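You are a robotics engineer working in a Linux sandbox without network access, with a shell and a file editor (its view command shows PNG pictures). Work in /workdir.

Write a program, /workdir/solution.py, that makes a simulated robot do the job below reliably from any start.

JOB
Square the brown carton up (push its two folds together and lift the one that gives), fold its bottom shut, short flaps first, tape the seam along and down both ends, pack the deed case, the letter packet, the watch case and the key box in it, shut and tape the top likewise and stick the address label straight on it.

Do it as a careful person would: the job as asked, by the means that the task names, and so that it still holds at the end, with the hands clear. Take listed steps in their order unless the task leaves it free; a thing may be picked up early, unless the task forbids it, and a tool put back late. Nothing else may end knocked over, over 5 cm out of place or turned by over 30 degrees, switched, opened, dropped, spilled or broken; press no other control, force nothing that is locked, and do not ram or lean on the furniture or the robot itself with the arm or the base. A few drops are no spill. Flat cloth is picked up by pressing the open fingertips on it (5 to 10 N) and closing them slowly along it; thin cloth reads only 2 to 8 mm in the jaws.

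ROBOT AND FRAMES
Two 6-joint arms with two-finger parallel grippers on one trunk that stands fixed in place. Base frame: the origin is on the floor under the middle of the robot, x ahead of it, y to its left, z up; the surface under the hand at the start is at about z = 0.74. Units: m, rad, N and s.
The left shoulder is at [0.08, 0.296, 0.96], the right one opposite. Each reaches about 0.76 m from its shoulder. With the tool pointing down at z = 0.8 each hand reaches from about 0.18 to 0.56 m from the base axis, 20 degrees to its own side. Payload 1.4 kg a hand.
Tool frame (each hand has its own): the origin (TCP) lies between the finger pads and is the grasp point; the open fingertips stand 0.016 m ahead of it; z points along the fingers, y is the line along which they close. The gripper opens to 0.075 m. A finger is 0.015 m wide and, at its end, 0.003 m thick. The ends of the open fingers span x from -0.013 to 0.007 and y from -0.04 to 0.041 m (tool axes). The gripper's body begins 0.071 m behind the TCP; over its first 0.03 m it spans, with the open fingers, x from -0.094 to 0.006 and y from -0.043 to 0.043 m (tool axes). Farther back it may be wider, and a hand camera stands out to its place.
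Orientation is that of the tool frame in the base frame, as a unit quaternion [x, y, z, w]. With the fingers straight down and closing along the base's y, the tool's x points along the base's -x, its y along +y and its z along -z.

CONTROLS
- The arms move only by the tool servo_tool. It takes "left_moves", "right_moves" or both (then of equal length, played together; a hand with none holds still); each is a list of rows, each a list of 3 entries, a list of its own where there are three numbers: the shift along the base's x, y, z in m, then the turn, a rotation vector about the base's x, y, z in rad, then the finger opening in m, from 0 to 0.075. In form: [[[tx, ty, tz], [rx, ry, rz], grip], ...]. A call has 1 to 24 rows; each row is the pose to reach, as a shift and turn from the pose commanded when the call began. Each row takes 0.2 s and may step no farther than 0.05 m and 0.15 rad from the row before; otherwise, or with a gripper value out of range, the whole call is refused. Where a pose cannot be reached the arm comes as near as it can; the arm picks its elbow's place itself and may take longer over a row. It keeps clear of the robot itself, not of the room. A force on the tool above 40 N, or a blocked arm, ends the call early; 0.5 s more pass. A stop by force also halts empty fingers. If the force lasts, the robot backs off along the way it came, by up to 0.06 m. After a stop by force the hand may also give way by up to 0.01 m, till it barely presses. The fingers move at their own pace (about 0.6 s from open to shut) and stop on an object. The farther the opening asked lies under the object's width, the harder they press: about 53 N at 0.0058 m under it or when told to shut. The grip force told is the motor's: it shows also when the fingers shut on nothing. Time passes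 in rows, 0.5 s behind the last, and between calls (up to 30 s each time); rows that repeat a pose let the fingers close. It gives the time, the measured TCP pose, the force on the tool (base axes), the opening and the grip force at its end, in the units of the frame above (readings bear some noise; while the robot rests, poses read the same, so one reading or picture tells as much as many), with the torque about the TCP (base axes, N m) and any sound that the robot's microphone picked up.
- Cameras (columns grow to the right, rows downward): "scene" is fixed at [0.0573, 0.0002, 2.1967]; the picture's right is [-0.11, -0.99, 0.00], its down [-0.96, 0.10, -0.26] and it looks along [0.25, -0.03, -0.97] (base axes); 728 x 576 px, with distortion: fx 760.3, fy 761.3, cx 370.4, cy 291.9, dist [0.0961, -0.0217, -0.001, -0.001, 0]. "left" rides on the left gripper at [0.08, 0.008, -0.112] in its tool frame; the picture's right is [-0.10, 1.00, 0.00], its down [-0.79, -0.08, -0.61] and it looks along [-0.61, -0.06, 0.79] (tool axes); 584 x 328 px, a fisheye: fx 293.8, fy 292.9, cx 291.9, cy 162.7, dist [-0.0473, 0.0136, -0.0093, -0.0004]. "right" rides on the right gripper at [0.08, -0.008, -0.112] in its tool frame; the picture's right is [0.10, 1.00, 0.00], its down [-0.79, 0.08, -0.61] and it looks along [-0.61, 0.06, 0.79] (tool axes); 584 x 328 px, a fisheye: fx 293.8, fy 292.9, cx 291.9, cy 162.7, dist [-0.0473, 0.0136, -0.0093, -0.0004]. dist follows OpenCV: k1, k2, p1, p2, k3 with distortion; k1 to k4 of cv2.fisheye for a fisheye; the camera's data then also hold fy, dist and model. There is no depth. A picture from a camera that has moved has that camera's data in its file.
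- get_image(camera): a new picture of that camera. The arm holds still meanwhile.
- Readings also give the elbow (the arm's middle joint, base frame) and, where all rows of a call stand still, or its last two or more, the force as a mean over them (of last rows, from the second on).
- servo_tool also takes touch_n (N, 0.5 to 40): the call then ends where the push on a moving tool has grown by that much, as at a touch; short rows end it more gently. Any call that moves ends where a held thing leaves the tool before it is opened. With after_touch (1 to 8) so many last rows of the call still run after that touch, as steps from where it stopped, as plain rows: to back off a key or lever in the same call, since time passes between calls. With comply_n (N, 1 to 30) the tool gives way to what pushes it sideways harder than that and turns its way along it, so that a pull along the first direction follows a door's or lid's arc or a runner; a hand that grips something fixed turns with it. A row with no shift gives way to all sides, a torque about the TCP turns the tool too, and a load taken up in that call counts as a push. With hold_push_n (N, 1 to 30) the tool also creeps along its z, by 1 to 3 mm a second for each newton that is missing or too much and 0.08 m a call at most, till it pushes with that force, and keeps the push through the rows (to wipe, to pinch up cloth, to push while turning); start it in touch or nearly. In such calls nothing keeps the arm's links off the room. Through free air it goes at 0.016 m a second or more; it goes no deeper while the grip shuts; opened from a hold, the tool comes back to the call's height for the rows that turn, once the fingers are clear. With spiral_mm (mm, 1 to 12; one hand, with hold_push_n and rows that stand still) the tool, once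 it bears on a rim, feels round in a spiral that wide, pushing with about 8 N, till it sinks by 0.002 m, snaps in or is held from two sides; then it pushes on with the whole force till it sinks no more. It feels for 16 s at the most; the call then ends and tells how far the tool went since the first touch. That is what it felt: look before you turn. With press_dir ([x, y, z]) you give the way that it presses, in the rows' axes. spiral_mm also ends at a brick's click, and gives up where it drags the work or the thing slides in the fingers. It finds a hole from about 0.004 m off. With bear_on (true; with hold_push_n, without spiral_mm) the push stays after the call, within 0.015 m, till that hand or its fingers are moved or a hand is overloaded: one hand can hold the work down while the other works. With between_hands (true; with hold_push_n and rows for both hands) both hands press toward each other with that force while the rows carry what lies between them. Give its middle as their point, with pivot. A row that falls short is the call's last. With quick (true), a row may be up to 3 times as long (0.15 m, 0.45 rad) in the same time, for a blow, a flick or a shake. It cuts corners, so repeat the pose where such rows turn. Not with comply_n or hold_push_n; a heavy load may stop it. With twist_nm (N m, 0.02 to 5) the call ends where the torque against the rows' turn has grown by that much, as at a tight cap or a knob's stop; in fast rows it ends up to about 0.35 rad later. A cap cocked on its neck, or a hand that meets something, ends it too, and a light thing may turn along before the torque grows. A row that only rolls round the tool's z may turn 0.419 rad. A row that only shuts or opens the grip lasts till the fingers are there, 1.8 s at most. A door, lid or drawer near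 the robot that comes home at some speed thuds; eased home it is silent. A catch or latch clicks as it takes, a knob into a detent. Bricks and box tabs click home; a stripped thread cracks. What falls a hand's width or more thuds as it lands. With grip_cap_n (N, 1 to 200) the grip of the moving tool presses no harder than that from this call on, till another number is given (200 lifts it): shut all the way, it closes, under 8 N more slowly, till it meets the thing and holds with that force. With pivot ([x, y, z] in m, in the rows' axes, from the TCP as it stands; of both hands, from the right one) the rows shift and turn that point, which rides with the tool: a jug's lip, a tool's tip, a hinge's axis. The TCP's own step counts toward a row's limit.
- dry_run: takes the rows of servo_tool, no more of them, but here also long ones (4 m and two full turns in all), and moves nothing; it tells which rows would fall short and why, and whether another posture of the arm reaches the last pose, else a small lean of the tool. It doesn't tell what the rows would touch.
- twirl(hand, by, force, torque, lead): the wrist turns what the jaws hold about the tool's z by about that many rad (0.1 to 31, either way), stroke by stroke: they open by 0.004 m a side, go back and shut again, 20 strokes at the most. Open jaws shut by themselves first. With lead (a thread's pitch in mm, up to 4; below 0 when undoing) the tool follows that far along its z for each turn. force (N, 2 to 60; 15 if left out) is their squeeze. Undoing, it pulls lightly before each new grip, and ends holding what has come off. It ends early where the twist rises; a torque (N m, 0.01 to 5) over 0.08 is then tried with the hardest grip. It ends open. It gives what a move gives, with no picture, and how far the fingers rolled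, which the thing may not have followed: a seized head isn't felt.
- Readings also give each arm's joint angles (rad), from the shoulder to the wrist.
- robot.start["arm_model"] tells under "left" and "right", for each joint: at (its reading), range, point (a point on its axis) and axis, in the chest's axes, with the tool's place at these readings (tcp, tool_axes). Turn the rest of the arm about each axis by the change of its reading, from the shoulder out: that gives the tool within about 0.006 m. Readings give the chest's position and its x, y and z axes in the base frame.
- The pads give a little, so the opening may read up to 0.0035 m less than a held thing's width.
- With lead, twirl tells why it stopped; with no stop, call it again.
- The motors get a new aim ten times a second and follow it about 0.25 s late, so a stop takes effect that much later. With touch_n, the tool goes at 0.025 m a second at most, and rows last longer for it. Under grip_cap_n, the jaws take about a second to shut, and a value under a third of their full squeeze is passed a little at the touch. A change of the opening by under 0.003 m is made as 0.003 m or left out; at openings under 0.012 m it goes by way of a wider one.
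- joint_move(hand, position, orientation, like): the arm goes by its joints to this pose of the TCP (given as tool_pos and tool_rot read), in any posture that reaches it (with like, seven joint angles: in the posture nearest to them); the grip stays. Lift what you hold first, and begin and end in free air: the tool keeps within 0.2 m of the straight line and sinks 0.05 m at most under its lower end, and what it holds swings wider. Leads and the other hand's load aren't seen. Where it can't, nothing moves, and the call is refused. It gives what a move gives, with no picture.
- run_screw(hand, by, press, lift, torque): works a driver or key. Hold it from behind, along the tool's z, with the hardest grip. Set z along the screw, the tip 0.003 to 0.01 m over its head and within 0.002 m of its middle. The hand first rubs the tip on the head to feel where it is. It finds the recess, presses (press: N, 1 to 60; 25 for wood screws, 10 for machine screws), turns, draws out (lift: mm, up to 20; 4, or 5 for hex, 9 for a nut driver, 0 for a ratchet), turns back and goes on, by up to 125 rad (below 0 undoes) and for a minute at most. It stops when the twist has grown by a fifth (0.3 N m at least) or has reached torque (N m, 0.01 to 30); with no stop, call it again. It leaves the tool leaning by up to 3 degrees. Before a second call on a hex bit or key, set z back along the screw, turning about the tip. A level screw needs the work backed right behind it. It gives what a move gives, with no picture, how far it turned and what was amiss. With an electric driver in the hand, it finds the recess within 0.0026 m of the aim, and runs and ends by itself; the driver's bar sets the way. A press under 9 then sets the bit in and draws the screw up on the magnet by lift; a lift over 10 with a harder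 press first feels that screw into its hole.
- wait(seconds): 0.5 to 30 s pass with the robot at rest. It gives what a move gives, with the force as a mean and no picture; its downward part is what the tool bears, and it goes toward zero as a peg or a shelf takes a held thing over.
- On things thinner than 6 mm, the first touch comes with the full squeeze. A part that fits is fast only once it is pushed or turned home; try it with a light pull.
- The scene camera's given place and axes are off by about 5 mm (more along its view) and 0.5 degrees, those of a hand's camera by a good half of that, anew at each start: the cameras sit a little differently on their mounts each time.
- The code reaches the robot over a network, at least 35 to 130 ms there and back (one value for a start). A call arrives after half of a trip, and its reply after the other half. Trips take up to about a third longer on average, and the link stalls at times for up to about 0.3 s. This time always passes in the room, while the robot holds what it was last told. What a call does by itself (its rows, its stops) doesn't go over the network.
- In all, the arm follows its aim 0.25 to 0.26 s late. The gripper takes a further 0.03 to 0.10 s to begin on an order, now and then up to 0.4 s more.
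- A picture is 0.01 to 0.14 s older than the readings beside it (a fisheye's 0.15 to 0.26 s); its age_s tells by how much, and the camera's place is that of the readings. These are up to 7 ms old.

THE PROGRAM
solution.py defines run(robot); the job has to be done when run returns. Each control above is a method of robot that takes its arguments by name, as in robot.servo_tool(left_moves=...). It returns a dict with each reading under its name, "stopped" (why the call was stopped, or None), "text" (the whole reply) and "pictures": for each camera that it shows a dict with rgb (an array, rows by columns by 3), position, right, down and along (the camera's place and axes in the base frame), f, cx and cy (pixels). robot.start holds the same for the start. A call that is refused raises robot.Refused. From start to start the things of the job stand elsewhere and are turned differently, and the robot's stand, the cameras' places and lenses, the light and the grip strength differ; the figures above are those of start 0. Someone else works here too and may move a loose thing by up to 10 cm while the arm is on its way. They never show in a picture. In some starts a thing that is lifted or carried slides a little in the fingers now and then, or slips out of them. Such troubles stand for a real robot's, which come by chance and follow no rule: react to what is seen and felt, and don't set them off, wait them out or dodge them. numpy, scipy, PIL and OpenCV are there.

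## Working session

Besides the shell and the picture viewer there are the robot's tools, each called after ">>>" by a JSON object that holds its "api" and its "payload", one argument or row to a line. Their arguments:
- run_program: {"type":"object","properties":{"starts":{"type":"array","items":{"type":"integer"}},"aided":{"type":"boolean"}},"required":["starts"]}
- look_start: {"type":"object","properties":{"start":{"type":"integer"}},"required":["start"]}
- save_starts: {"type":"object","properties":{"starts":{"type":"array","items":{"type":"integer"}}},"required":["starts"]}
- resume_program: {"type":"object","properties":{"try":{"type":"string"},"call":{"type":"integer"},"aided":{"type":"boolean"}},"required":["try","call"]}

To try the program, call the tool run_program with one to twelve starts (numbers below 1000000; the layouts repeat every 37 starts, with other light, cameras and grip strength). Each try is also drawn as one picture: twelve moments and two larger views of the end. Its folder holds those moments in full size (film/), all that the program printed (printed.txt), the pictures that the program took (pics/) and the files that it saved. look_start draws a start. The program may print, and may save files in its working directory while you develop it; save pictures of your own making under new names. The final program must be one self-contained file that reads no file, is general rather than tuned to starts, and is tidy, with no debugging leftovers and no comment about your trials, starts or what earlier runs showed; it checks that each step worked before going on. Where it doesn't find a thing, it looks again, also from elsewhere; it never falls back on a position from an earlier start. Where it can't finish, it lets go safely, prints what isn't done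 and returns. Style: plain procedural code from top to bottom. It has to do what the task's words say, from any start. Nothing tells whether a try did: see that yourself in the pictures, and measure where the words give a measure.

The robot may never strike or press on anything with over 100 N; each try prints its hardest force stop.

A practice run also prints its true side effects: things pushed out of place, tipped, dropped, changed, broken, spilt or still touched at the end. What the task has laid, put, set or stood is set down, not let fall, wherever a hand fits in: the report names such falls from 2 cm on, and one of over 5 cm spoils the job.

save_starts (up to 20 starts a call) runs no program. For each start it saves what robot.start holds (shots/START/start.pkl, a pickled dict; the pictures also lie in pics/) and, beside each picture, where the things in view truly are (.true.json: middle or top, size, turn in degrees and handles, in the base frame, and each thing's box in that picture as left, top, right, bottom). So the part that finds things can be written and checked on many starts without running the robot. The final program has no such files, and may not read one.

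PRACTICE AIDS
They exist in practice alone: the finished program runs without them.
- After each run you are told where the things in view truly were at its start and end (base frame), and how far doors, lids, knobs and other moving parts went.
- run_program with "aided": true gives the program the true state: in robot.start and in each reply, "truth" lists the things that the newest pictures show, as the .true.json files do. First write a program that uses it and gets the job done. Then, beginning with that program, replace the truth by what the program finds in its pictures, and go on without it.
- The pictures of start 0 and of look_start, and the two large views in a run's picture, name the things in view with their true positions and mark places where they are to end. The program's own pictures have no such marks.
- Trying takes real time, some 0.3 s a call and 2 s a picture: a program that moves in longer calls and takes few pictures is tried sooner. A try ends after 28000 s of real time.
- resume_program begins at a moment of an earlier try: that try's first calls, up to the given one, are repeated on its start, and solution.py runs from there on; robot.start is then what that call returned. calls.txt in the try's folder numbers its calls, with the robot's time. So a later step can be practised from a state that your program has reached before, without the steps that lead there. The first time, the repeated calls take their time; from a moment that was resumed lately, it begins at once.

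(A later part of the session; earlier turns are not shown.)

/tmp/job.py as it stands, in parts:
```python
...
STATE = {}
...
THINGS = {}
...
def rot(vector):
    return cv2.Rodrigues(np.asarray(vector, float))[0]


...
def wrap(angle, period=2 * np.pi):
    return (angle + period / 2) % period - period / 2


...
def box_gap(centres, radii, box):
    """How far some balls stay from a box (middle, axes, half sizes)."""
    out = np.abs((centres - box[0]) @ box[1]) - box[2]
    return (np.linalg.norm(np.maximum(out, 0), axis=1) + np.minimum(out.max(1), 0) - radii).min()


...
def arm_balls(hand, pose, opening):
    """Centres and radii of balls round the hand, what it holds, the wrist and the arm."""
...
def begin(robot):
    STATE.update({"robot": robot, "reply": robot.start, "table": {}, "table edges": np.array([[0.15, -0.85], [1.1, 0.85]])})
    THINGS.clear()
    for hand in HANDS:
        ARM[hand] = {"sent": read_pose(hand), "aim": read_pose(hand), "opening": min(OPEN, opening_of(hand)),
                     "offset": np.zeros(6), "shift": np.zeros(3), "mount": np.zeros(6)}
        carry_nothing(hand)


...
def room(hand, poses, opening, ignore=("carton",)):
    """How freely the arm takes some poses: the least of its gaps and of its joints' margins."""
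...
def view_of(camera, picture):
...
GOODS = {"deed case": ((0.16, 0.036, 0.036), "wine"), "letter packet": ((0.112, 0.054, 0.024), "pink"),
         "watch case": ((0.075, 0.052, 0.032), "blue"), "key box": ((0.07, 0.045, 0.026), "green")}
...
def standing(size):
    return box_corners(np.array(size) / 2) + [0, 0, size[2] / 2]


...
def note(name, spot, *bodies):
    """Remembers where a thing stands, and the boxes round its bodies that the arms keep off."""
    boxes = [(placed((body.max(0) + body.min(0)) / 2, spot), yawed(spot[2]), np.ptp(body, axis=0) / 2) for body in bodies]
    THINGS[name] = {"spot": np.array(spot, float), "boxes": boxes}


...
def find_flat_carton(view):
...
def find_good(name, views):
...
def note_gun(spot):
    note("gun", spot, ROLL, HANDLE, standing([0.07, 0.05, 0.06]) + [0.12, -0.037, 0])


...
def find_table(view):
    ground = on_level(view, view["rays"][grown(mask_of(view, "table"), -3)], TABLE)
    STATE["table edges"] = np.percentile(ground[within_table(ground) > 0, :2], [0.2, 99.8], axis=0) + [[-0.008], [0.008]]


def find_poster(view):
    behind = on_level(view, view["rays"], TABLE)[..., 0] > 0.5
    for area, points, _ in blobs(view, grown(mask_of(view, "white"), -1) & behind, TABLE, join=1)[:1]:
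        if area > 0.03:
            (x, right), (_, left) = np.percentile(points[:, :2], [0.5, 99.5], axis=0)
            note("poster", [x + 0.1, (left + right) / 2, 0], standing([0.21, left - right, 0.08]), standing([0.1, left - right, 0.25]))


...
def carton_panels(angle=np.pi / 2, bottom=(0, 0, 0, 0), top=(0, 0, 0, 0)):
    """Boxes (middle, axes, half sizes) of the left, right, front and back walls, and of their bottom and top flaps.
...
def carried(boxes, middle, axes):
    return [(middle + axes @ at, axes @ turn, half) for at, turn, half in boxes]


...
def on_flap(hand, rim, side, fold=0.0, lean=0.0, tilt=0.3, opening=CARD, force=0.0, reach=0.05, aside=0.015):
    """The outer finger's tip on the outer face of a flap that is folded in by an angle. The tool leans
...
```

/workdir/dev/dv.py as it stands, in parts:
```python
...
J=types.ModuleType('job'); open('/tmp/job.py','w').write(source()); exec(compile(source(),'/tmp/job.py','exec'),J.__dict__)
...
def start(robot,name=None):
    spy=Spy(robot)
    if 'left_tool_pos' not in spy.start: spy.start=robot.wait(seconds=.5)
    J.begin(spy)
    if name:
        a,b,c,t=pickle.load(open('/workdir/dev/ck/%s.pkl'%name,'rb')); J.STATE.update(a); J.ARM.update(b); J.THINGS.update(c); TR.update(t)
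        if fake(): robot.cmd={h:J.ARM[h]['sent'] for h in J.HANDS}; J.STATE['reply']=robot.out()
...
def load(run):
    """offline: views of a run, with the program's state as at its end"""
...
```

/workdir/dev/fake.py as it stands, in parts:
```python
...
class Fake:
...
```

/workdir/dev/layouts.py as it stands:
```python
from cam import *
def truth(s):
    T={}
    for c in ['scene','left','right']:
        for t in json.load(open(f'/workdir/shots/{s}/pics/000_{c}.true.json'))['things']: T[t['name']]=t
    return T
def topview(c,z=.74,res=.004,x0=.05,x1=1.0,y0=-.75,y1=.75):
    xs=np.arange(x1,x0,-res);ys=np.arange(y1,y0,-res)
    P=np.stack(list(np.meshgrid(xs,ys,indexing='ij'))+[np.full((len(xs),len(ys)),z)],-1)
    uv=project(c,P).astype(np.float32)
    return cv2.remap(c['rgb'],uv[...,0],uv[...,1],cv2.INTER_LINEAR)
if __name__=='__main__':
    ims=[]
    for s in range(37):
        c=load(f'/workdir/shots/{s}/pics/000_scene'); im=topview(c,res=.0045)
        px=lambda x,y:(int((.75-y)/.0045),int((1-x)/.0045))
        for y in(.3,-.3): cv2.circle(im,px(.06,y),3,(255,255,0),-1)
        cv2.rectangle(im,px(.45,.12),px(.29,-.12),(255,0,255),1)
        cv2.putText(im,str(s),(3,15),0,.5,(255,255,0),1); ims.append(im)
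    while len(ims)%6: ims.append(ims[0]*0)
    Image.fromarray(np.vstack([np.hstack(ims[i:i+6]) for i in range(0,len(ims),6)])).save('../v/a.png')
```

>>> {"api": "resume_program", "payload": {
  "try": "076_start19",
  "call": 456,
  "aided": true
}}

```text
start 19: the program ran to its end; ended at 907 s after 34 calls; force stops 0; side effects: none; picture: runs/077_start19/film.png
truly, at the start (base frame, m): brown carton middle [0.45, 0.122, 0.742], turned -94.0 degrees; deed case middle [0.489, -0.445, 0.758], turned 113.0 degrees; brown carton inside top [0.405, 0.125, 0.823], turned -94.0 degrees; letter packet middle [0.308, 0.481, 0.752], turned 110.0 degrees; watch case middle [0.425, 0.538, 0.756], turned -101.0 degrees; key box middle [0.429, 0.348, 0.753], turned 77.0 degrees; address label middle [0.54, 0.38, 0.815], turned -90.0 degrees; brown carton back bottom flap middle [0.348, -0.031, 0.751], turned to 0.0 degrees (shut 90.0, open 0.0); brown carton front bottom flap middle [0.359, 0.128, 0.742], turned to 0.0 degrees (shut 90.0, open 0.0); brown carton back wall middle [0.439, -0.037, 0.751], turned to 178.0 degrees (shut 90.0, open 0.0); brown carton left bottom flap middle [0.365, 0.168, 0.748], turned to 0.0 degrees (shut 90.0, open 0.0); brown carton left wall middle [0.453, 0.162, 0.748], turned to 2.0 degrees (shut 90.0, open 0.0); label feeder middle [0.566, 0.38, 0.777], turned -90.0 degrees; brown carton back top flap middle [0.53, -0.043, 0.751], turned to 0.0 degrees (shut 90.0, open 0.0); brown carton left top flap middle [0.54, 0.157, 0.748], turned to 0.0 degrees (shut 90.0, open 0.0); brown carton front top flap middle [0.541, 0.116, 0.742], turned to 0.0 degrees (shut 90.0, open 0.0)
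truly, at the end (base frame, m): brown carton middle [0.5, 0.01, 0.792], turned -97.0 degrees; address label middle [0.455, 0.017, 0.845], turned 174.0 degrees; red tape gun middle [0.321, -0.47, 0.769], turned 70.0 degrees
truly, parts that move: brown carton back bottom flap turns from 90 (shut) to 0 (open) degrees: 0 at the start, 0 to 0 on the way, 0 at the end; brown carton front bottom flap turns from 90 (shut) to 0 (open) degrees: 0 at the start, 0 to 0 on the way, 0 at the end; brown carton back wall turns from 90 (shut) to 0 (open) degrees: 178 at the start, 90 to 178 on the way, 90 at the end; brown carton left bottom flap turns from 90 (shut) to 0 (open) degrees: 0 at the start, 0 to 0 on the way, 0 at the end; brown carton left wall turns from 90 (shut) to 0 (open) degrees: 2 at the start, 2 to 90 on the way, 90 at the end; brown carton back top flap turns from 90 (shut) to 0 (open) degrees: 0 at the start, 0 to 90.3 on the way, 90.2 at the end; brown carton left top flap turns from 90 (shut) to 0 (open) degrees: 0 at the start, 0 to 90 on the way, 90 at the end; brown carton front top flap turns from 90 (shut) to 0 (open) degrees: 0 at the start, 0 to 90.3 on the way, 90.3 at the end
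over [-2.6, 0.1, -0.3] 0.0 [{'centre': [0.457, 0.026, 0.905], 'yaw': 175.0, 'tilt': 31, 'foot_top_z': [0.878, 0.931]}]
0.05 [-0.4, 0.2, 0.4] 0.0001 [{'centre': [0.457, 0.027, 0.874], 'yaw': 175.0, 'tilt': 34, 'foot_top_z': [0.844, 0.903]}]
0.03 [0.9, -0.1, 0.2] 0.0001 [{'centre': [0.455, 0.021, 0.863], 'yaw': 175.0, 'tilt': 21, 'foot_top_z': [0.844, 0.882]}]
0.015 [-0.1, 0.1, -0.2] 0.0001 [{'centre': [0.455, 0.02, 0.856], 'yaw': 175.0, 'tilt': 10, 'foot_top_z': [0.844, 0.867]}]
0.008 [-1.4, 1.1, 0.0] 0.0001 [{'centre': [0.455, 0.02, 0.852], 'yaw': 175.0, 'tilt': 0, 'foot_top_z': [0.845, 0.86]}]
 l t881 [0.451 0.073 0.86 ] err [-0.8  0.3  0.8] [-0.2  0.4  0.2] F [-1.4, 1.1, 0.0] w 0.0001
press [-1.5, 1.5, 0.6] 0.0001 [{'centre': [0.455, 0.02, 0.852], 'yaw': 175.0, 'tilt': 0, 'foot_top_z': [0.844, 0.859]}]
open [1.1, -0.7, -0.3] 0.0105 [{'centre': [0.455, 0.02, 0.851], 'yaw': 175.0, 'tilt': 0, 'foot_top_z': [0.844, 0.858]}]
out [-1.5, -0.4, 1.2] 0.0105 [{'centre': [0.455, 0.021, 0.845], 'yaw': 175.0, 'tilt': 0, 'foot_top_z': [0.844, 0.845]}]
gone [2.0, -0.4, 0.0] 0.0105 [{'centre': [0.455, 0.021, 0.845], 'yaw': 175.0, 'tilt': 0, 'foot_top_z': [0.844, 0.845]}]
wiped [-0.3, 0.9, 0.8] 0.0105 [{'centre': [0.455, 0.017, 0.845], 'yaw': 174.0, 'tilt': 0, 'foot_top_z': [0.844, 0.845]}]
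end [-0.3, 0.5, 1.2] 0.0105 [{'centre': [0.455, 0.017, 0.845], 'yaw': 174.0, 'tilt': 0, 'foot_top_z': [0.844, 0.845]}]
[ 0.449  0.017 -1.666]
```

```bash
cd /workdir; python dev/sheet.py last left,right 4 .75
```

```text
/workdir/runs/077_start19 14 (1752, 984)
```

View /workdir/v/a.png

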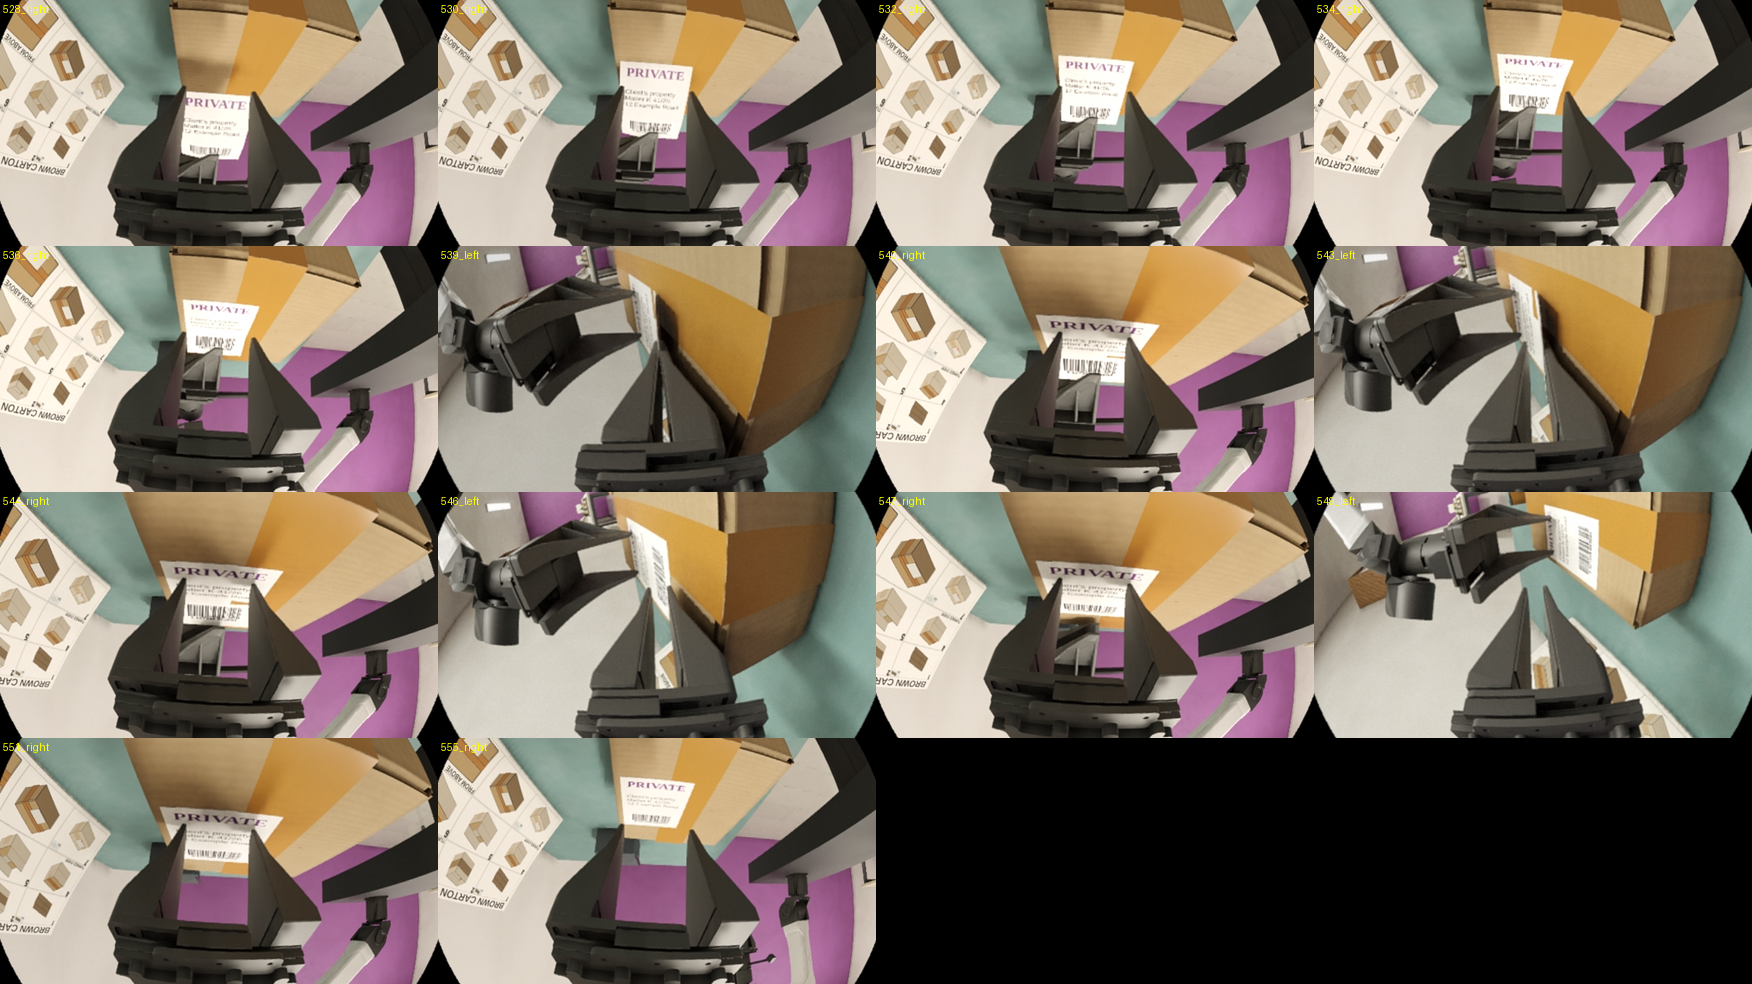

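```bash
cd /workdir; for r in 044 045 046 069; do echo "== $r"; cat runs/${r}_start*/printed.txt | cut -c1-170 | head -14; done; cat runs/069_start19/solution.py | sed -n 4,30p; ls runs | tr '\n' ' '
```

```text
== 044
up t89 [1.9, 4.7, 3.8] [0.5, -3.2, 8.1] a [93.1] l[0.423, 0.207, 0.827] r[0.425, -0.037, 0.824]
clamp t102 [-0.1, 14.4, 0.4] [-0.1, -14.1, 3.7] a [89.4] l[0.428, 0.202, 0.824] r[0.427, -0.042, 0.824]
0.3 t105 [-0.7, -0.4, 0.5] [-0.1, -0.7, -1.1] a [54.5] l[0.394, 0.202, 0.82] r[0.431, -0.029, 0.885]
== 045
lift t104 [0.3, 12.1, -2.3] [0.9, -13.3, 0.0] a [92.0] l[0.424, 0.2, 0.847] r[0.425, -0.043, 0.839]
back t106 [0.6, 12.0, -1.5] [2.1, -13.0, -1.2] a [92.3] l[0.4, 0.199, 0.846] r[0.402, -0.044, 0.836]
mid t109 [-0.8, 14.3, 0.1] [0.5, -13.3, -0.6] a [91.8] l[0.44, 0.126, 0.847] r[0.443, -0.118, 0.839]
lean t111 [-1.4, 14.5, -0.8] [-0.2, -14.9, 0.8] a [92.2] l[0.441, 0.126, 0.849] r[0.444, -0.117, 0.84]
0.3 t113 [-1.2, 13.2, -1.4] [0.4, -13.6, -0.9] a [92.3] l[0.433, 0.123, 0.877] r[0.434, -0.121, 0.868]
0.8 t117 [-0.8, 14.7, -1.5] [0.3, -15.1, -0.6] a [91.8] l[0.423, 0.116, 0.908] r[0.42, -0.127, 0.905]
1.5707963267948966 t121 [-0.1, 15.3, -0.7] [-1.2, -14.4, -1.0] a [91.2] l[0.405, 0.106, 0.887] r[0.403, -0.137, 0.888]
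   NOTE t122 the right forearm leant on something, up to 15 N
down t122 [-1.4, 11.3, 1.8] [-0.2, -11.3, 1.9] a [91.5] l[0.405, 0.106, 0.872] r[0.404, -0.138, 0.878]
== 046
   WARN {('r', 'ik'): (-0.06, 9, 10)}
   NOTE t126 the right forearm leant on something, up to 16 N
free t126 [0.7, 0.1, -1.2] [0.2, -0.5, -0.4] a [63.8] l[0.392, 0.113, 0.871] r[0.413, -0.129, 0.871]
[ 0.395 -0.012  0.922] [0.    0.    0.087]
touch t137 [-0.5, 0.1, 0.9] [0.2, 0.9, 0.0] a [57.1] l[0.366, 0.108, 0.871] r[0.442, -0.123, 0.871]
0.7 t140 [-0.7, 0.3, -0.3] [2.0, -0.6, 0.5] a [43.3] l[0.303, 0.067, 0.871] r[0.496, -0.081, 0.871]
1.57 t142 [-1.3, 1.8, 0.4] [0.3, -2.8, 0.6] a [27.9] l[0.284, 0.028, 0.871] r[0.515, -0.044, 0.871] lb 2 rb 2
2.1 t144 [-0.1, 3.7, 8.7] [-1.2, -3.8, 10.6] a [13.900000000000006] l[0.283, 0.017, 0.871] r[0.519, -0.031, 0.871] lb 3 rb 3 fb -2 bb -2 bt -2
off t147 [0.7, -0.4, -0.6] [-0.5, -0.2, -1.8] a [29.900000000000006] l[0.273, 0.022, 0.871] r[0.513, -0.005, 0.871] lb 1 rb 1 fb -1 bt -1
later t153 [0.4, -0.4, -0.9] [0.6, -0.6, 0.0] a [29.900000000000006] l[0.273, 0.022, 0.871] r[0.513, -0.005, 0.871] lb 1 rb 1 fb -1 bt -1
== 069
[np.float64(0.028), np.float64(0.031)]
   STOP t413 stopped in row 4 (left hand): the force on the tool passed its limit at 45 N (the readings are from after the 
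stopped in row 4 (left hand): the force on the tool passed its limit at 45 N (the readings are from after the stop); the commanded pose is now the measured one
end t413 [0.0, 4.9, 7.4] [1.2, -6.0, 4.9] a [90.3] r[0.442, 0.141, 0.871] b[0.366, 0.015, 0.871] lb 90 rb 90 fb 90 bb 90 bt -4
    start(robot,'taped19')
    try:
        H=.1836; LY=J.standing([H,.246,.166])-[.0392,0,0]
        for heights,grip,body,end in (((.131,.083),(-.02,0,-1.05),LY,[.41,.005,0]),((.083,.0526),(-.02,.03,-1.0),J.tube(H),[.40,.005,0])):
            s=J.THINGS['carton']['spot'].copy(); s[2]=J.wrap(s[2],np.pi); end=np.array(end)
            poses=J.tipping(s,end,heights,grip); print([round(J.room(h,[p[h] for p in poses],.06),3) for h in J.HANDS])
            J.set_opening(J.HANDS,.06); J.travel(J.apart(poses[0],.03,.02)); M(J.together([J.apart(poses[0],0)]),.01)
            J.tip_over(poses); J.note('carton',end,body); J.locate_carton(body)
        J.park(); J.locate_carton(body); mark('open19')
    except (J.Trouble,AssertionError) as e: print(e); walls('end')
    finally: finish()
003_start3 004_start3 005_start3 006_start3 007_start35 008_start35 009_start35 009_start4 010_start35 011_start35 012_start35 013_start35 014_start35 015_start35 016_start35 017_start35 018_start35 019_start35 020_start4 021_start4 022_start4 023_start4 024_start4 025_start4 026_start4 027_start4 028_start4 029_start4 030_start41 030_start78 031_start4 032_start4 033_start4 034_start4 035_start4 036_start4 037_start4 038_start4 039_start4 040_start4 041_start19 041_start25 041_start35 042_start19 043_start19 044_start19 045_start19 046_start19 047_start19 048_start19 049_start19 050_start19 051_start19 052_start19 053_start19 054_start19 055_start19 056_start19 057_start19 058_start19 059_start19 060_start19 061_start19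 062_start19 063_start19 064_start19 065_start19 066_start19 067_start19 068_start19 069_start19 070_start19 071_start19 072_start19 073_start19 074_start19 075_start19 076_start19 077_start19 
```

```bash
cd /workdir; cat > dev/t6.py <<'E'
import sys; sys.path.insert(0,'/workdir/dev')
from dv import *
import fake as F, itertools
f=F.Fake(19); J.begin(f); a=1.1
def pose(h,E,up,t,aside):
    A=J.rot([0,up-np.pi/2,0]); rim=(E+A@[.003+.16*np.sin(a)-.08,-.16*np.cos(a),.182],A)
    return J.on_flap(h,rim,X,0,0,t,J.CARD,0,.055,aside),rim
for x,y in ((.42,.07),(.42,0),(.45,.07)):
 for h in J.HANDS:
  for t in (.3,.5,.7,.9,1.1):
    print(x,y,h,t,end=': ')
    for up in (0,.15,.3,.45,.6,.9,1.2,1.57):
        E=np.array([np.interp(up,[.45,1.57],[x+.131,.41-.075]),y,.74]); p,rim=pose(h,E,up,t,.0 if h==R else .04)
        mid=E+rim[1]@[.003+.08*np.sin(a),-.08*np.cos(a),.131]; B=J.carried(J.carton_panels(a),mid,J.rot([0,up,0])); b=J.arm_balls(h,p,.03)
        print('%5.0f'%(1000*J.room(h,[p],.03)),end=' ')
    print('card %.0f'%(1000*min(J.box_gap(*b,bx) for i,bx in enumerate(B) if i!=7)))
E
python dev/t6.py
```

```text
0.42 0.07 left 0.3:  -149    15    59    84    84    83    55  -220 card 57
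0.42 0.07 left 0.5:  -168    10    43    69    84    84    77     5 card 49
0.42 0.07 left 0.7:  -188  -109    31    58    81    84    82    39 card 41
0.42 0.07 left 0.9:  -202  -122    26    52    73    84    83    66 card 30
0.42 0.07 left 1.1:  -204  -129    26    52    70    84    74    61 card 12
0.42 0.07 right 0.3:  -132    15    74    84    84    82    48  -220 card 55
0.42 0.07 right 0.5:  -149    15    57    82    84    83    75  -220 card 32
0.42 0.07 right 0.7:  -165   -97    44    69    84    84    81    39 card 14
0.42 0.07 right 0.9:  -178  -111    37    62    81    84    82    72 card 10
0.42 0.07 right 1.1:  -182  -119    35    59    76    84    82    65 card -3
0.42 0 left 0.3:  -116    15    76    82    83    80    37  -220 card 57
0.42 0 left 0.5:  -131    15    72    83    84    82    71  -220 card 49
0.42 0 left 0.7:  -146    13    58    82    84    83    79    34 card 41
0.42 0 left 0.9:  -158  -100    50    73    84    84    81    69 card 30
0.42 0 left 1.1:  -163  -109    44    69    84    84    81    70 card 12
0.42 0 right 0.3:  -169    15    44    72    84    84    59  -220 card 55
0.42 0 right 0.5:  -193  -103    30    58    83    84    77    12 card 32
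0.42 0 right 0.7:  -217  -122    20    49    73    84    83    36 card 14
0.42 0 right 0.9:  -231  -135    16    45    67    84    83    57 card 10
0.42 0 right 1.1:  -226  -139    19    46    66    77    67    57 card -3
0.45 0.07 left 0.3:  -144    19    65    84    84    83    53  -220 card 57
0.45 0.07 left 0.5:  -161    12    51    78    84    84    75     5 card 49
0.45 0.07 left 0.7:  -176  -103    41    68    84    84    81    39 card 41
0.45 0.07 left 0.9:  -185  -113    37    64    83    84    82    66 card 30
0.45 0.07 left 1.1:  -183  -117    39    64    81    84    74    61 card 12
0.45 0.07 right 0.3:  -128    19    80    83    83    81    45  -220 card 55
0.45 0.07 right 0.5:  -143    17    64    84    84    83    73  -220 card 32
0.45 0.07 right 0.7:  -157     7    53    79    84    84    80    39 card 14
0.45 0.07 right 0.9:  -166  -104    47    72    84    84    81    72 card 10
0.45 0.07 right 1.1:  -167  -110    46    71    84    84    81    65 card -3
```

```bash
cd /workdir; cat > dev/world.py <<'E'
"""layouts from the truth, and a drawing of THINGS"""
import sys,pickle; sys.path.insert(0,'/workdir/dev')
from dv import *
import fake as F, cv2
from layouts import truth
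from PIL import Image
def build(s):
    f=F.Fake(s); J.STATE.clear(); J.begin(f); v=J.view_of('scene',f.start['pictures']['scene']); J.find_table(v); J.find_poster(v); T=truth(s); miss=[]
    for n,(size,_) in J.GOODS.items():
        if n in T: J.note(n,[*T[n]['centre'][:2],rad(T[n]['yaw'])],J.standing(size))
        elif not J.find_good(n,[v]): miss.append(n)
    t=T['address label']; J.note('feeder',[*t['centre'][:2],J.wrap(rad(t['yaw']+90))],J.standing(J.FEEDER)+.026*X,J.standing([*J.LABEL,.0002])+J.FEEDER*Z)
    if 'brown carton' in T: t=T['brown carton']; J.note('carton',[*t['centre'][:2],J.wrap(rad(t['yaw']+90))],J.FLAT)
    elif not J.find_flat_carton(v): miss.append('carton')
    if 'red tape gun' in T: t=T['red tape gun']; J.note_gun([*t['centre'][:2],rad(t['yaw'])])
    else: miss.append('gun')
    return dict(J.THINGS),J.STATE['table edges'],miss
def load_world(s):
    T,E,_=pickle.load(open('/workdir/dev/worlds.pkl','rb'))[s]; f=F.Fake(s); start(f); J.THINGS.update(T); J.STATE['table edges']=E; return f
K=300
def px(p): return (np.stack([.8-p[...,1],.95-p[...,0]],-1)*K).astype(np.int32)
COL={'carton':(200,160,90),'gun':(255,90,0),'feeder':(0,0,0),'poster':(255,255,255),'deed case':(150,0,30),'letter packet':(255,150,220),'watch case':(0,0,255),'key box':(0,110,0)}
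def draw(tag,things=None,im=None,fill=True):
    if im is None:
        im=np.full((int(.85*K),int(1.6*K),3),90,np.uint8); a,b=px(J.STATE['table edges']); cv2.rectangle(im,a,b,(130,180,170),-1); cv2.putText(im,str(tag),(3,15),0,.5,(255,255,0),1)
        cv2.drawMarker(im,px(np.array([.41,0])),(255,0,255),0,8)
    for n,t in (things or J.THINGS).items():
        for m,A,h in t['boxes']:
            q=px(m+np.array([[-1,-1,0],[-1,1,0],[1,1,0],[1,-1,0]])*h@A.T)
            cv2.fillPoly(im,[q],COL.get(n,(255,0,255))) if fill else cv2.polylines(im,[q],True,COL.get(n,(255,0,255)),2)
    cv2.drawMarker(im,px(np.array([.41,0])),(255,0,255),0,8)
    return im
def sheet(ims,cols=4):
    ims=ims+[ims[0]*0]*(-len(ims)%cols); Image.fromarray(np.vstack([np.hstack(ims[i:i+cols]) for i in range(0,len(ims),cols)])).save('/workdir/v/a.png')
if __name__=='__main__':
    W=[];ims=[]; K=200
    for s in range(37):
        W.append(build(s)); ims.append(draw(s))
        if W[-1][2]: print(s,W[-1][2])
    pickle.dump(W,open('/workdir/dev/worlds.pkl','wb')); sheet(ims,6)
E
python dev/world.py
```

```text
2 ['gun']
3 ['gun']
6 ['gun']
11 ['gun']
13 ['gun']
17 ['gun']
18 ['gun']
19 ['gun']
20 ['gun']
25 ['gun']
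26 ['gun']
28 ['gun']
31 ['gun']
32 ['gun']
```

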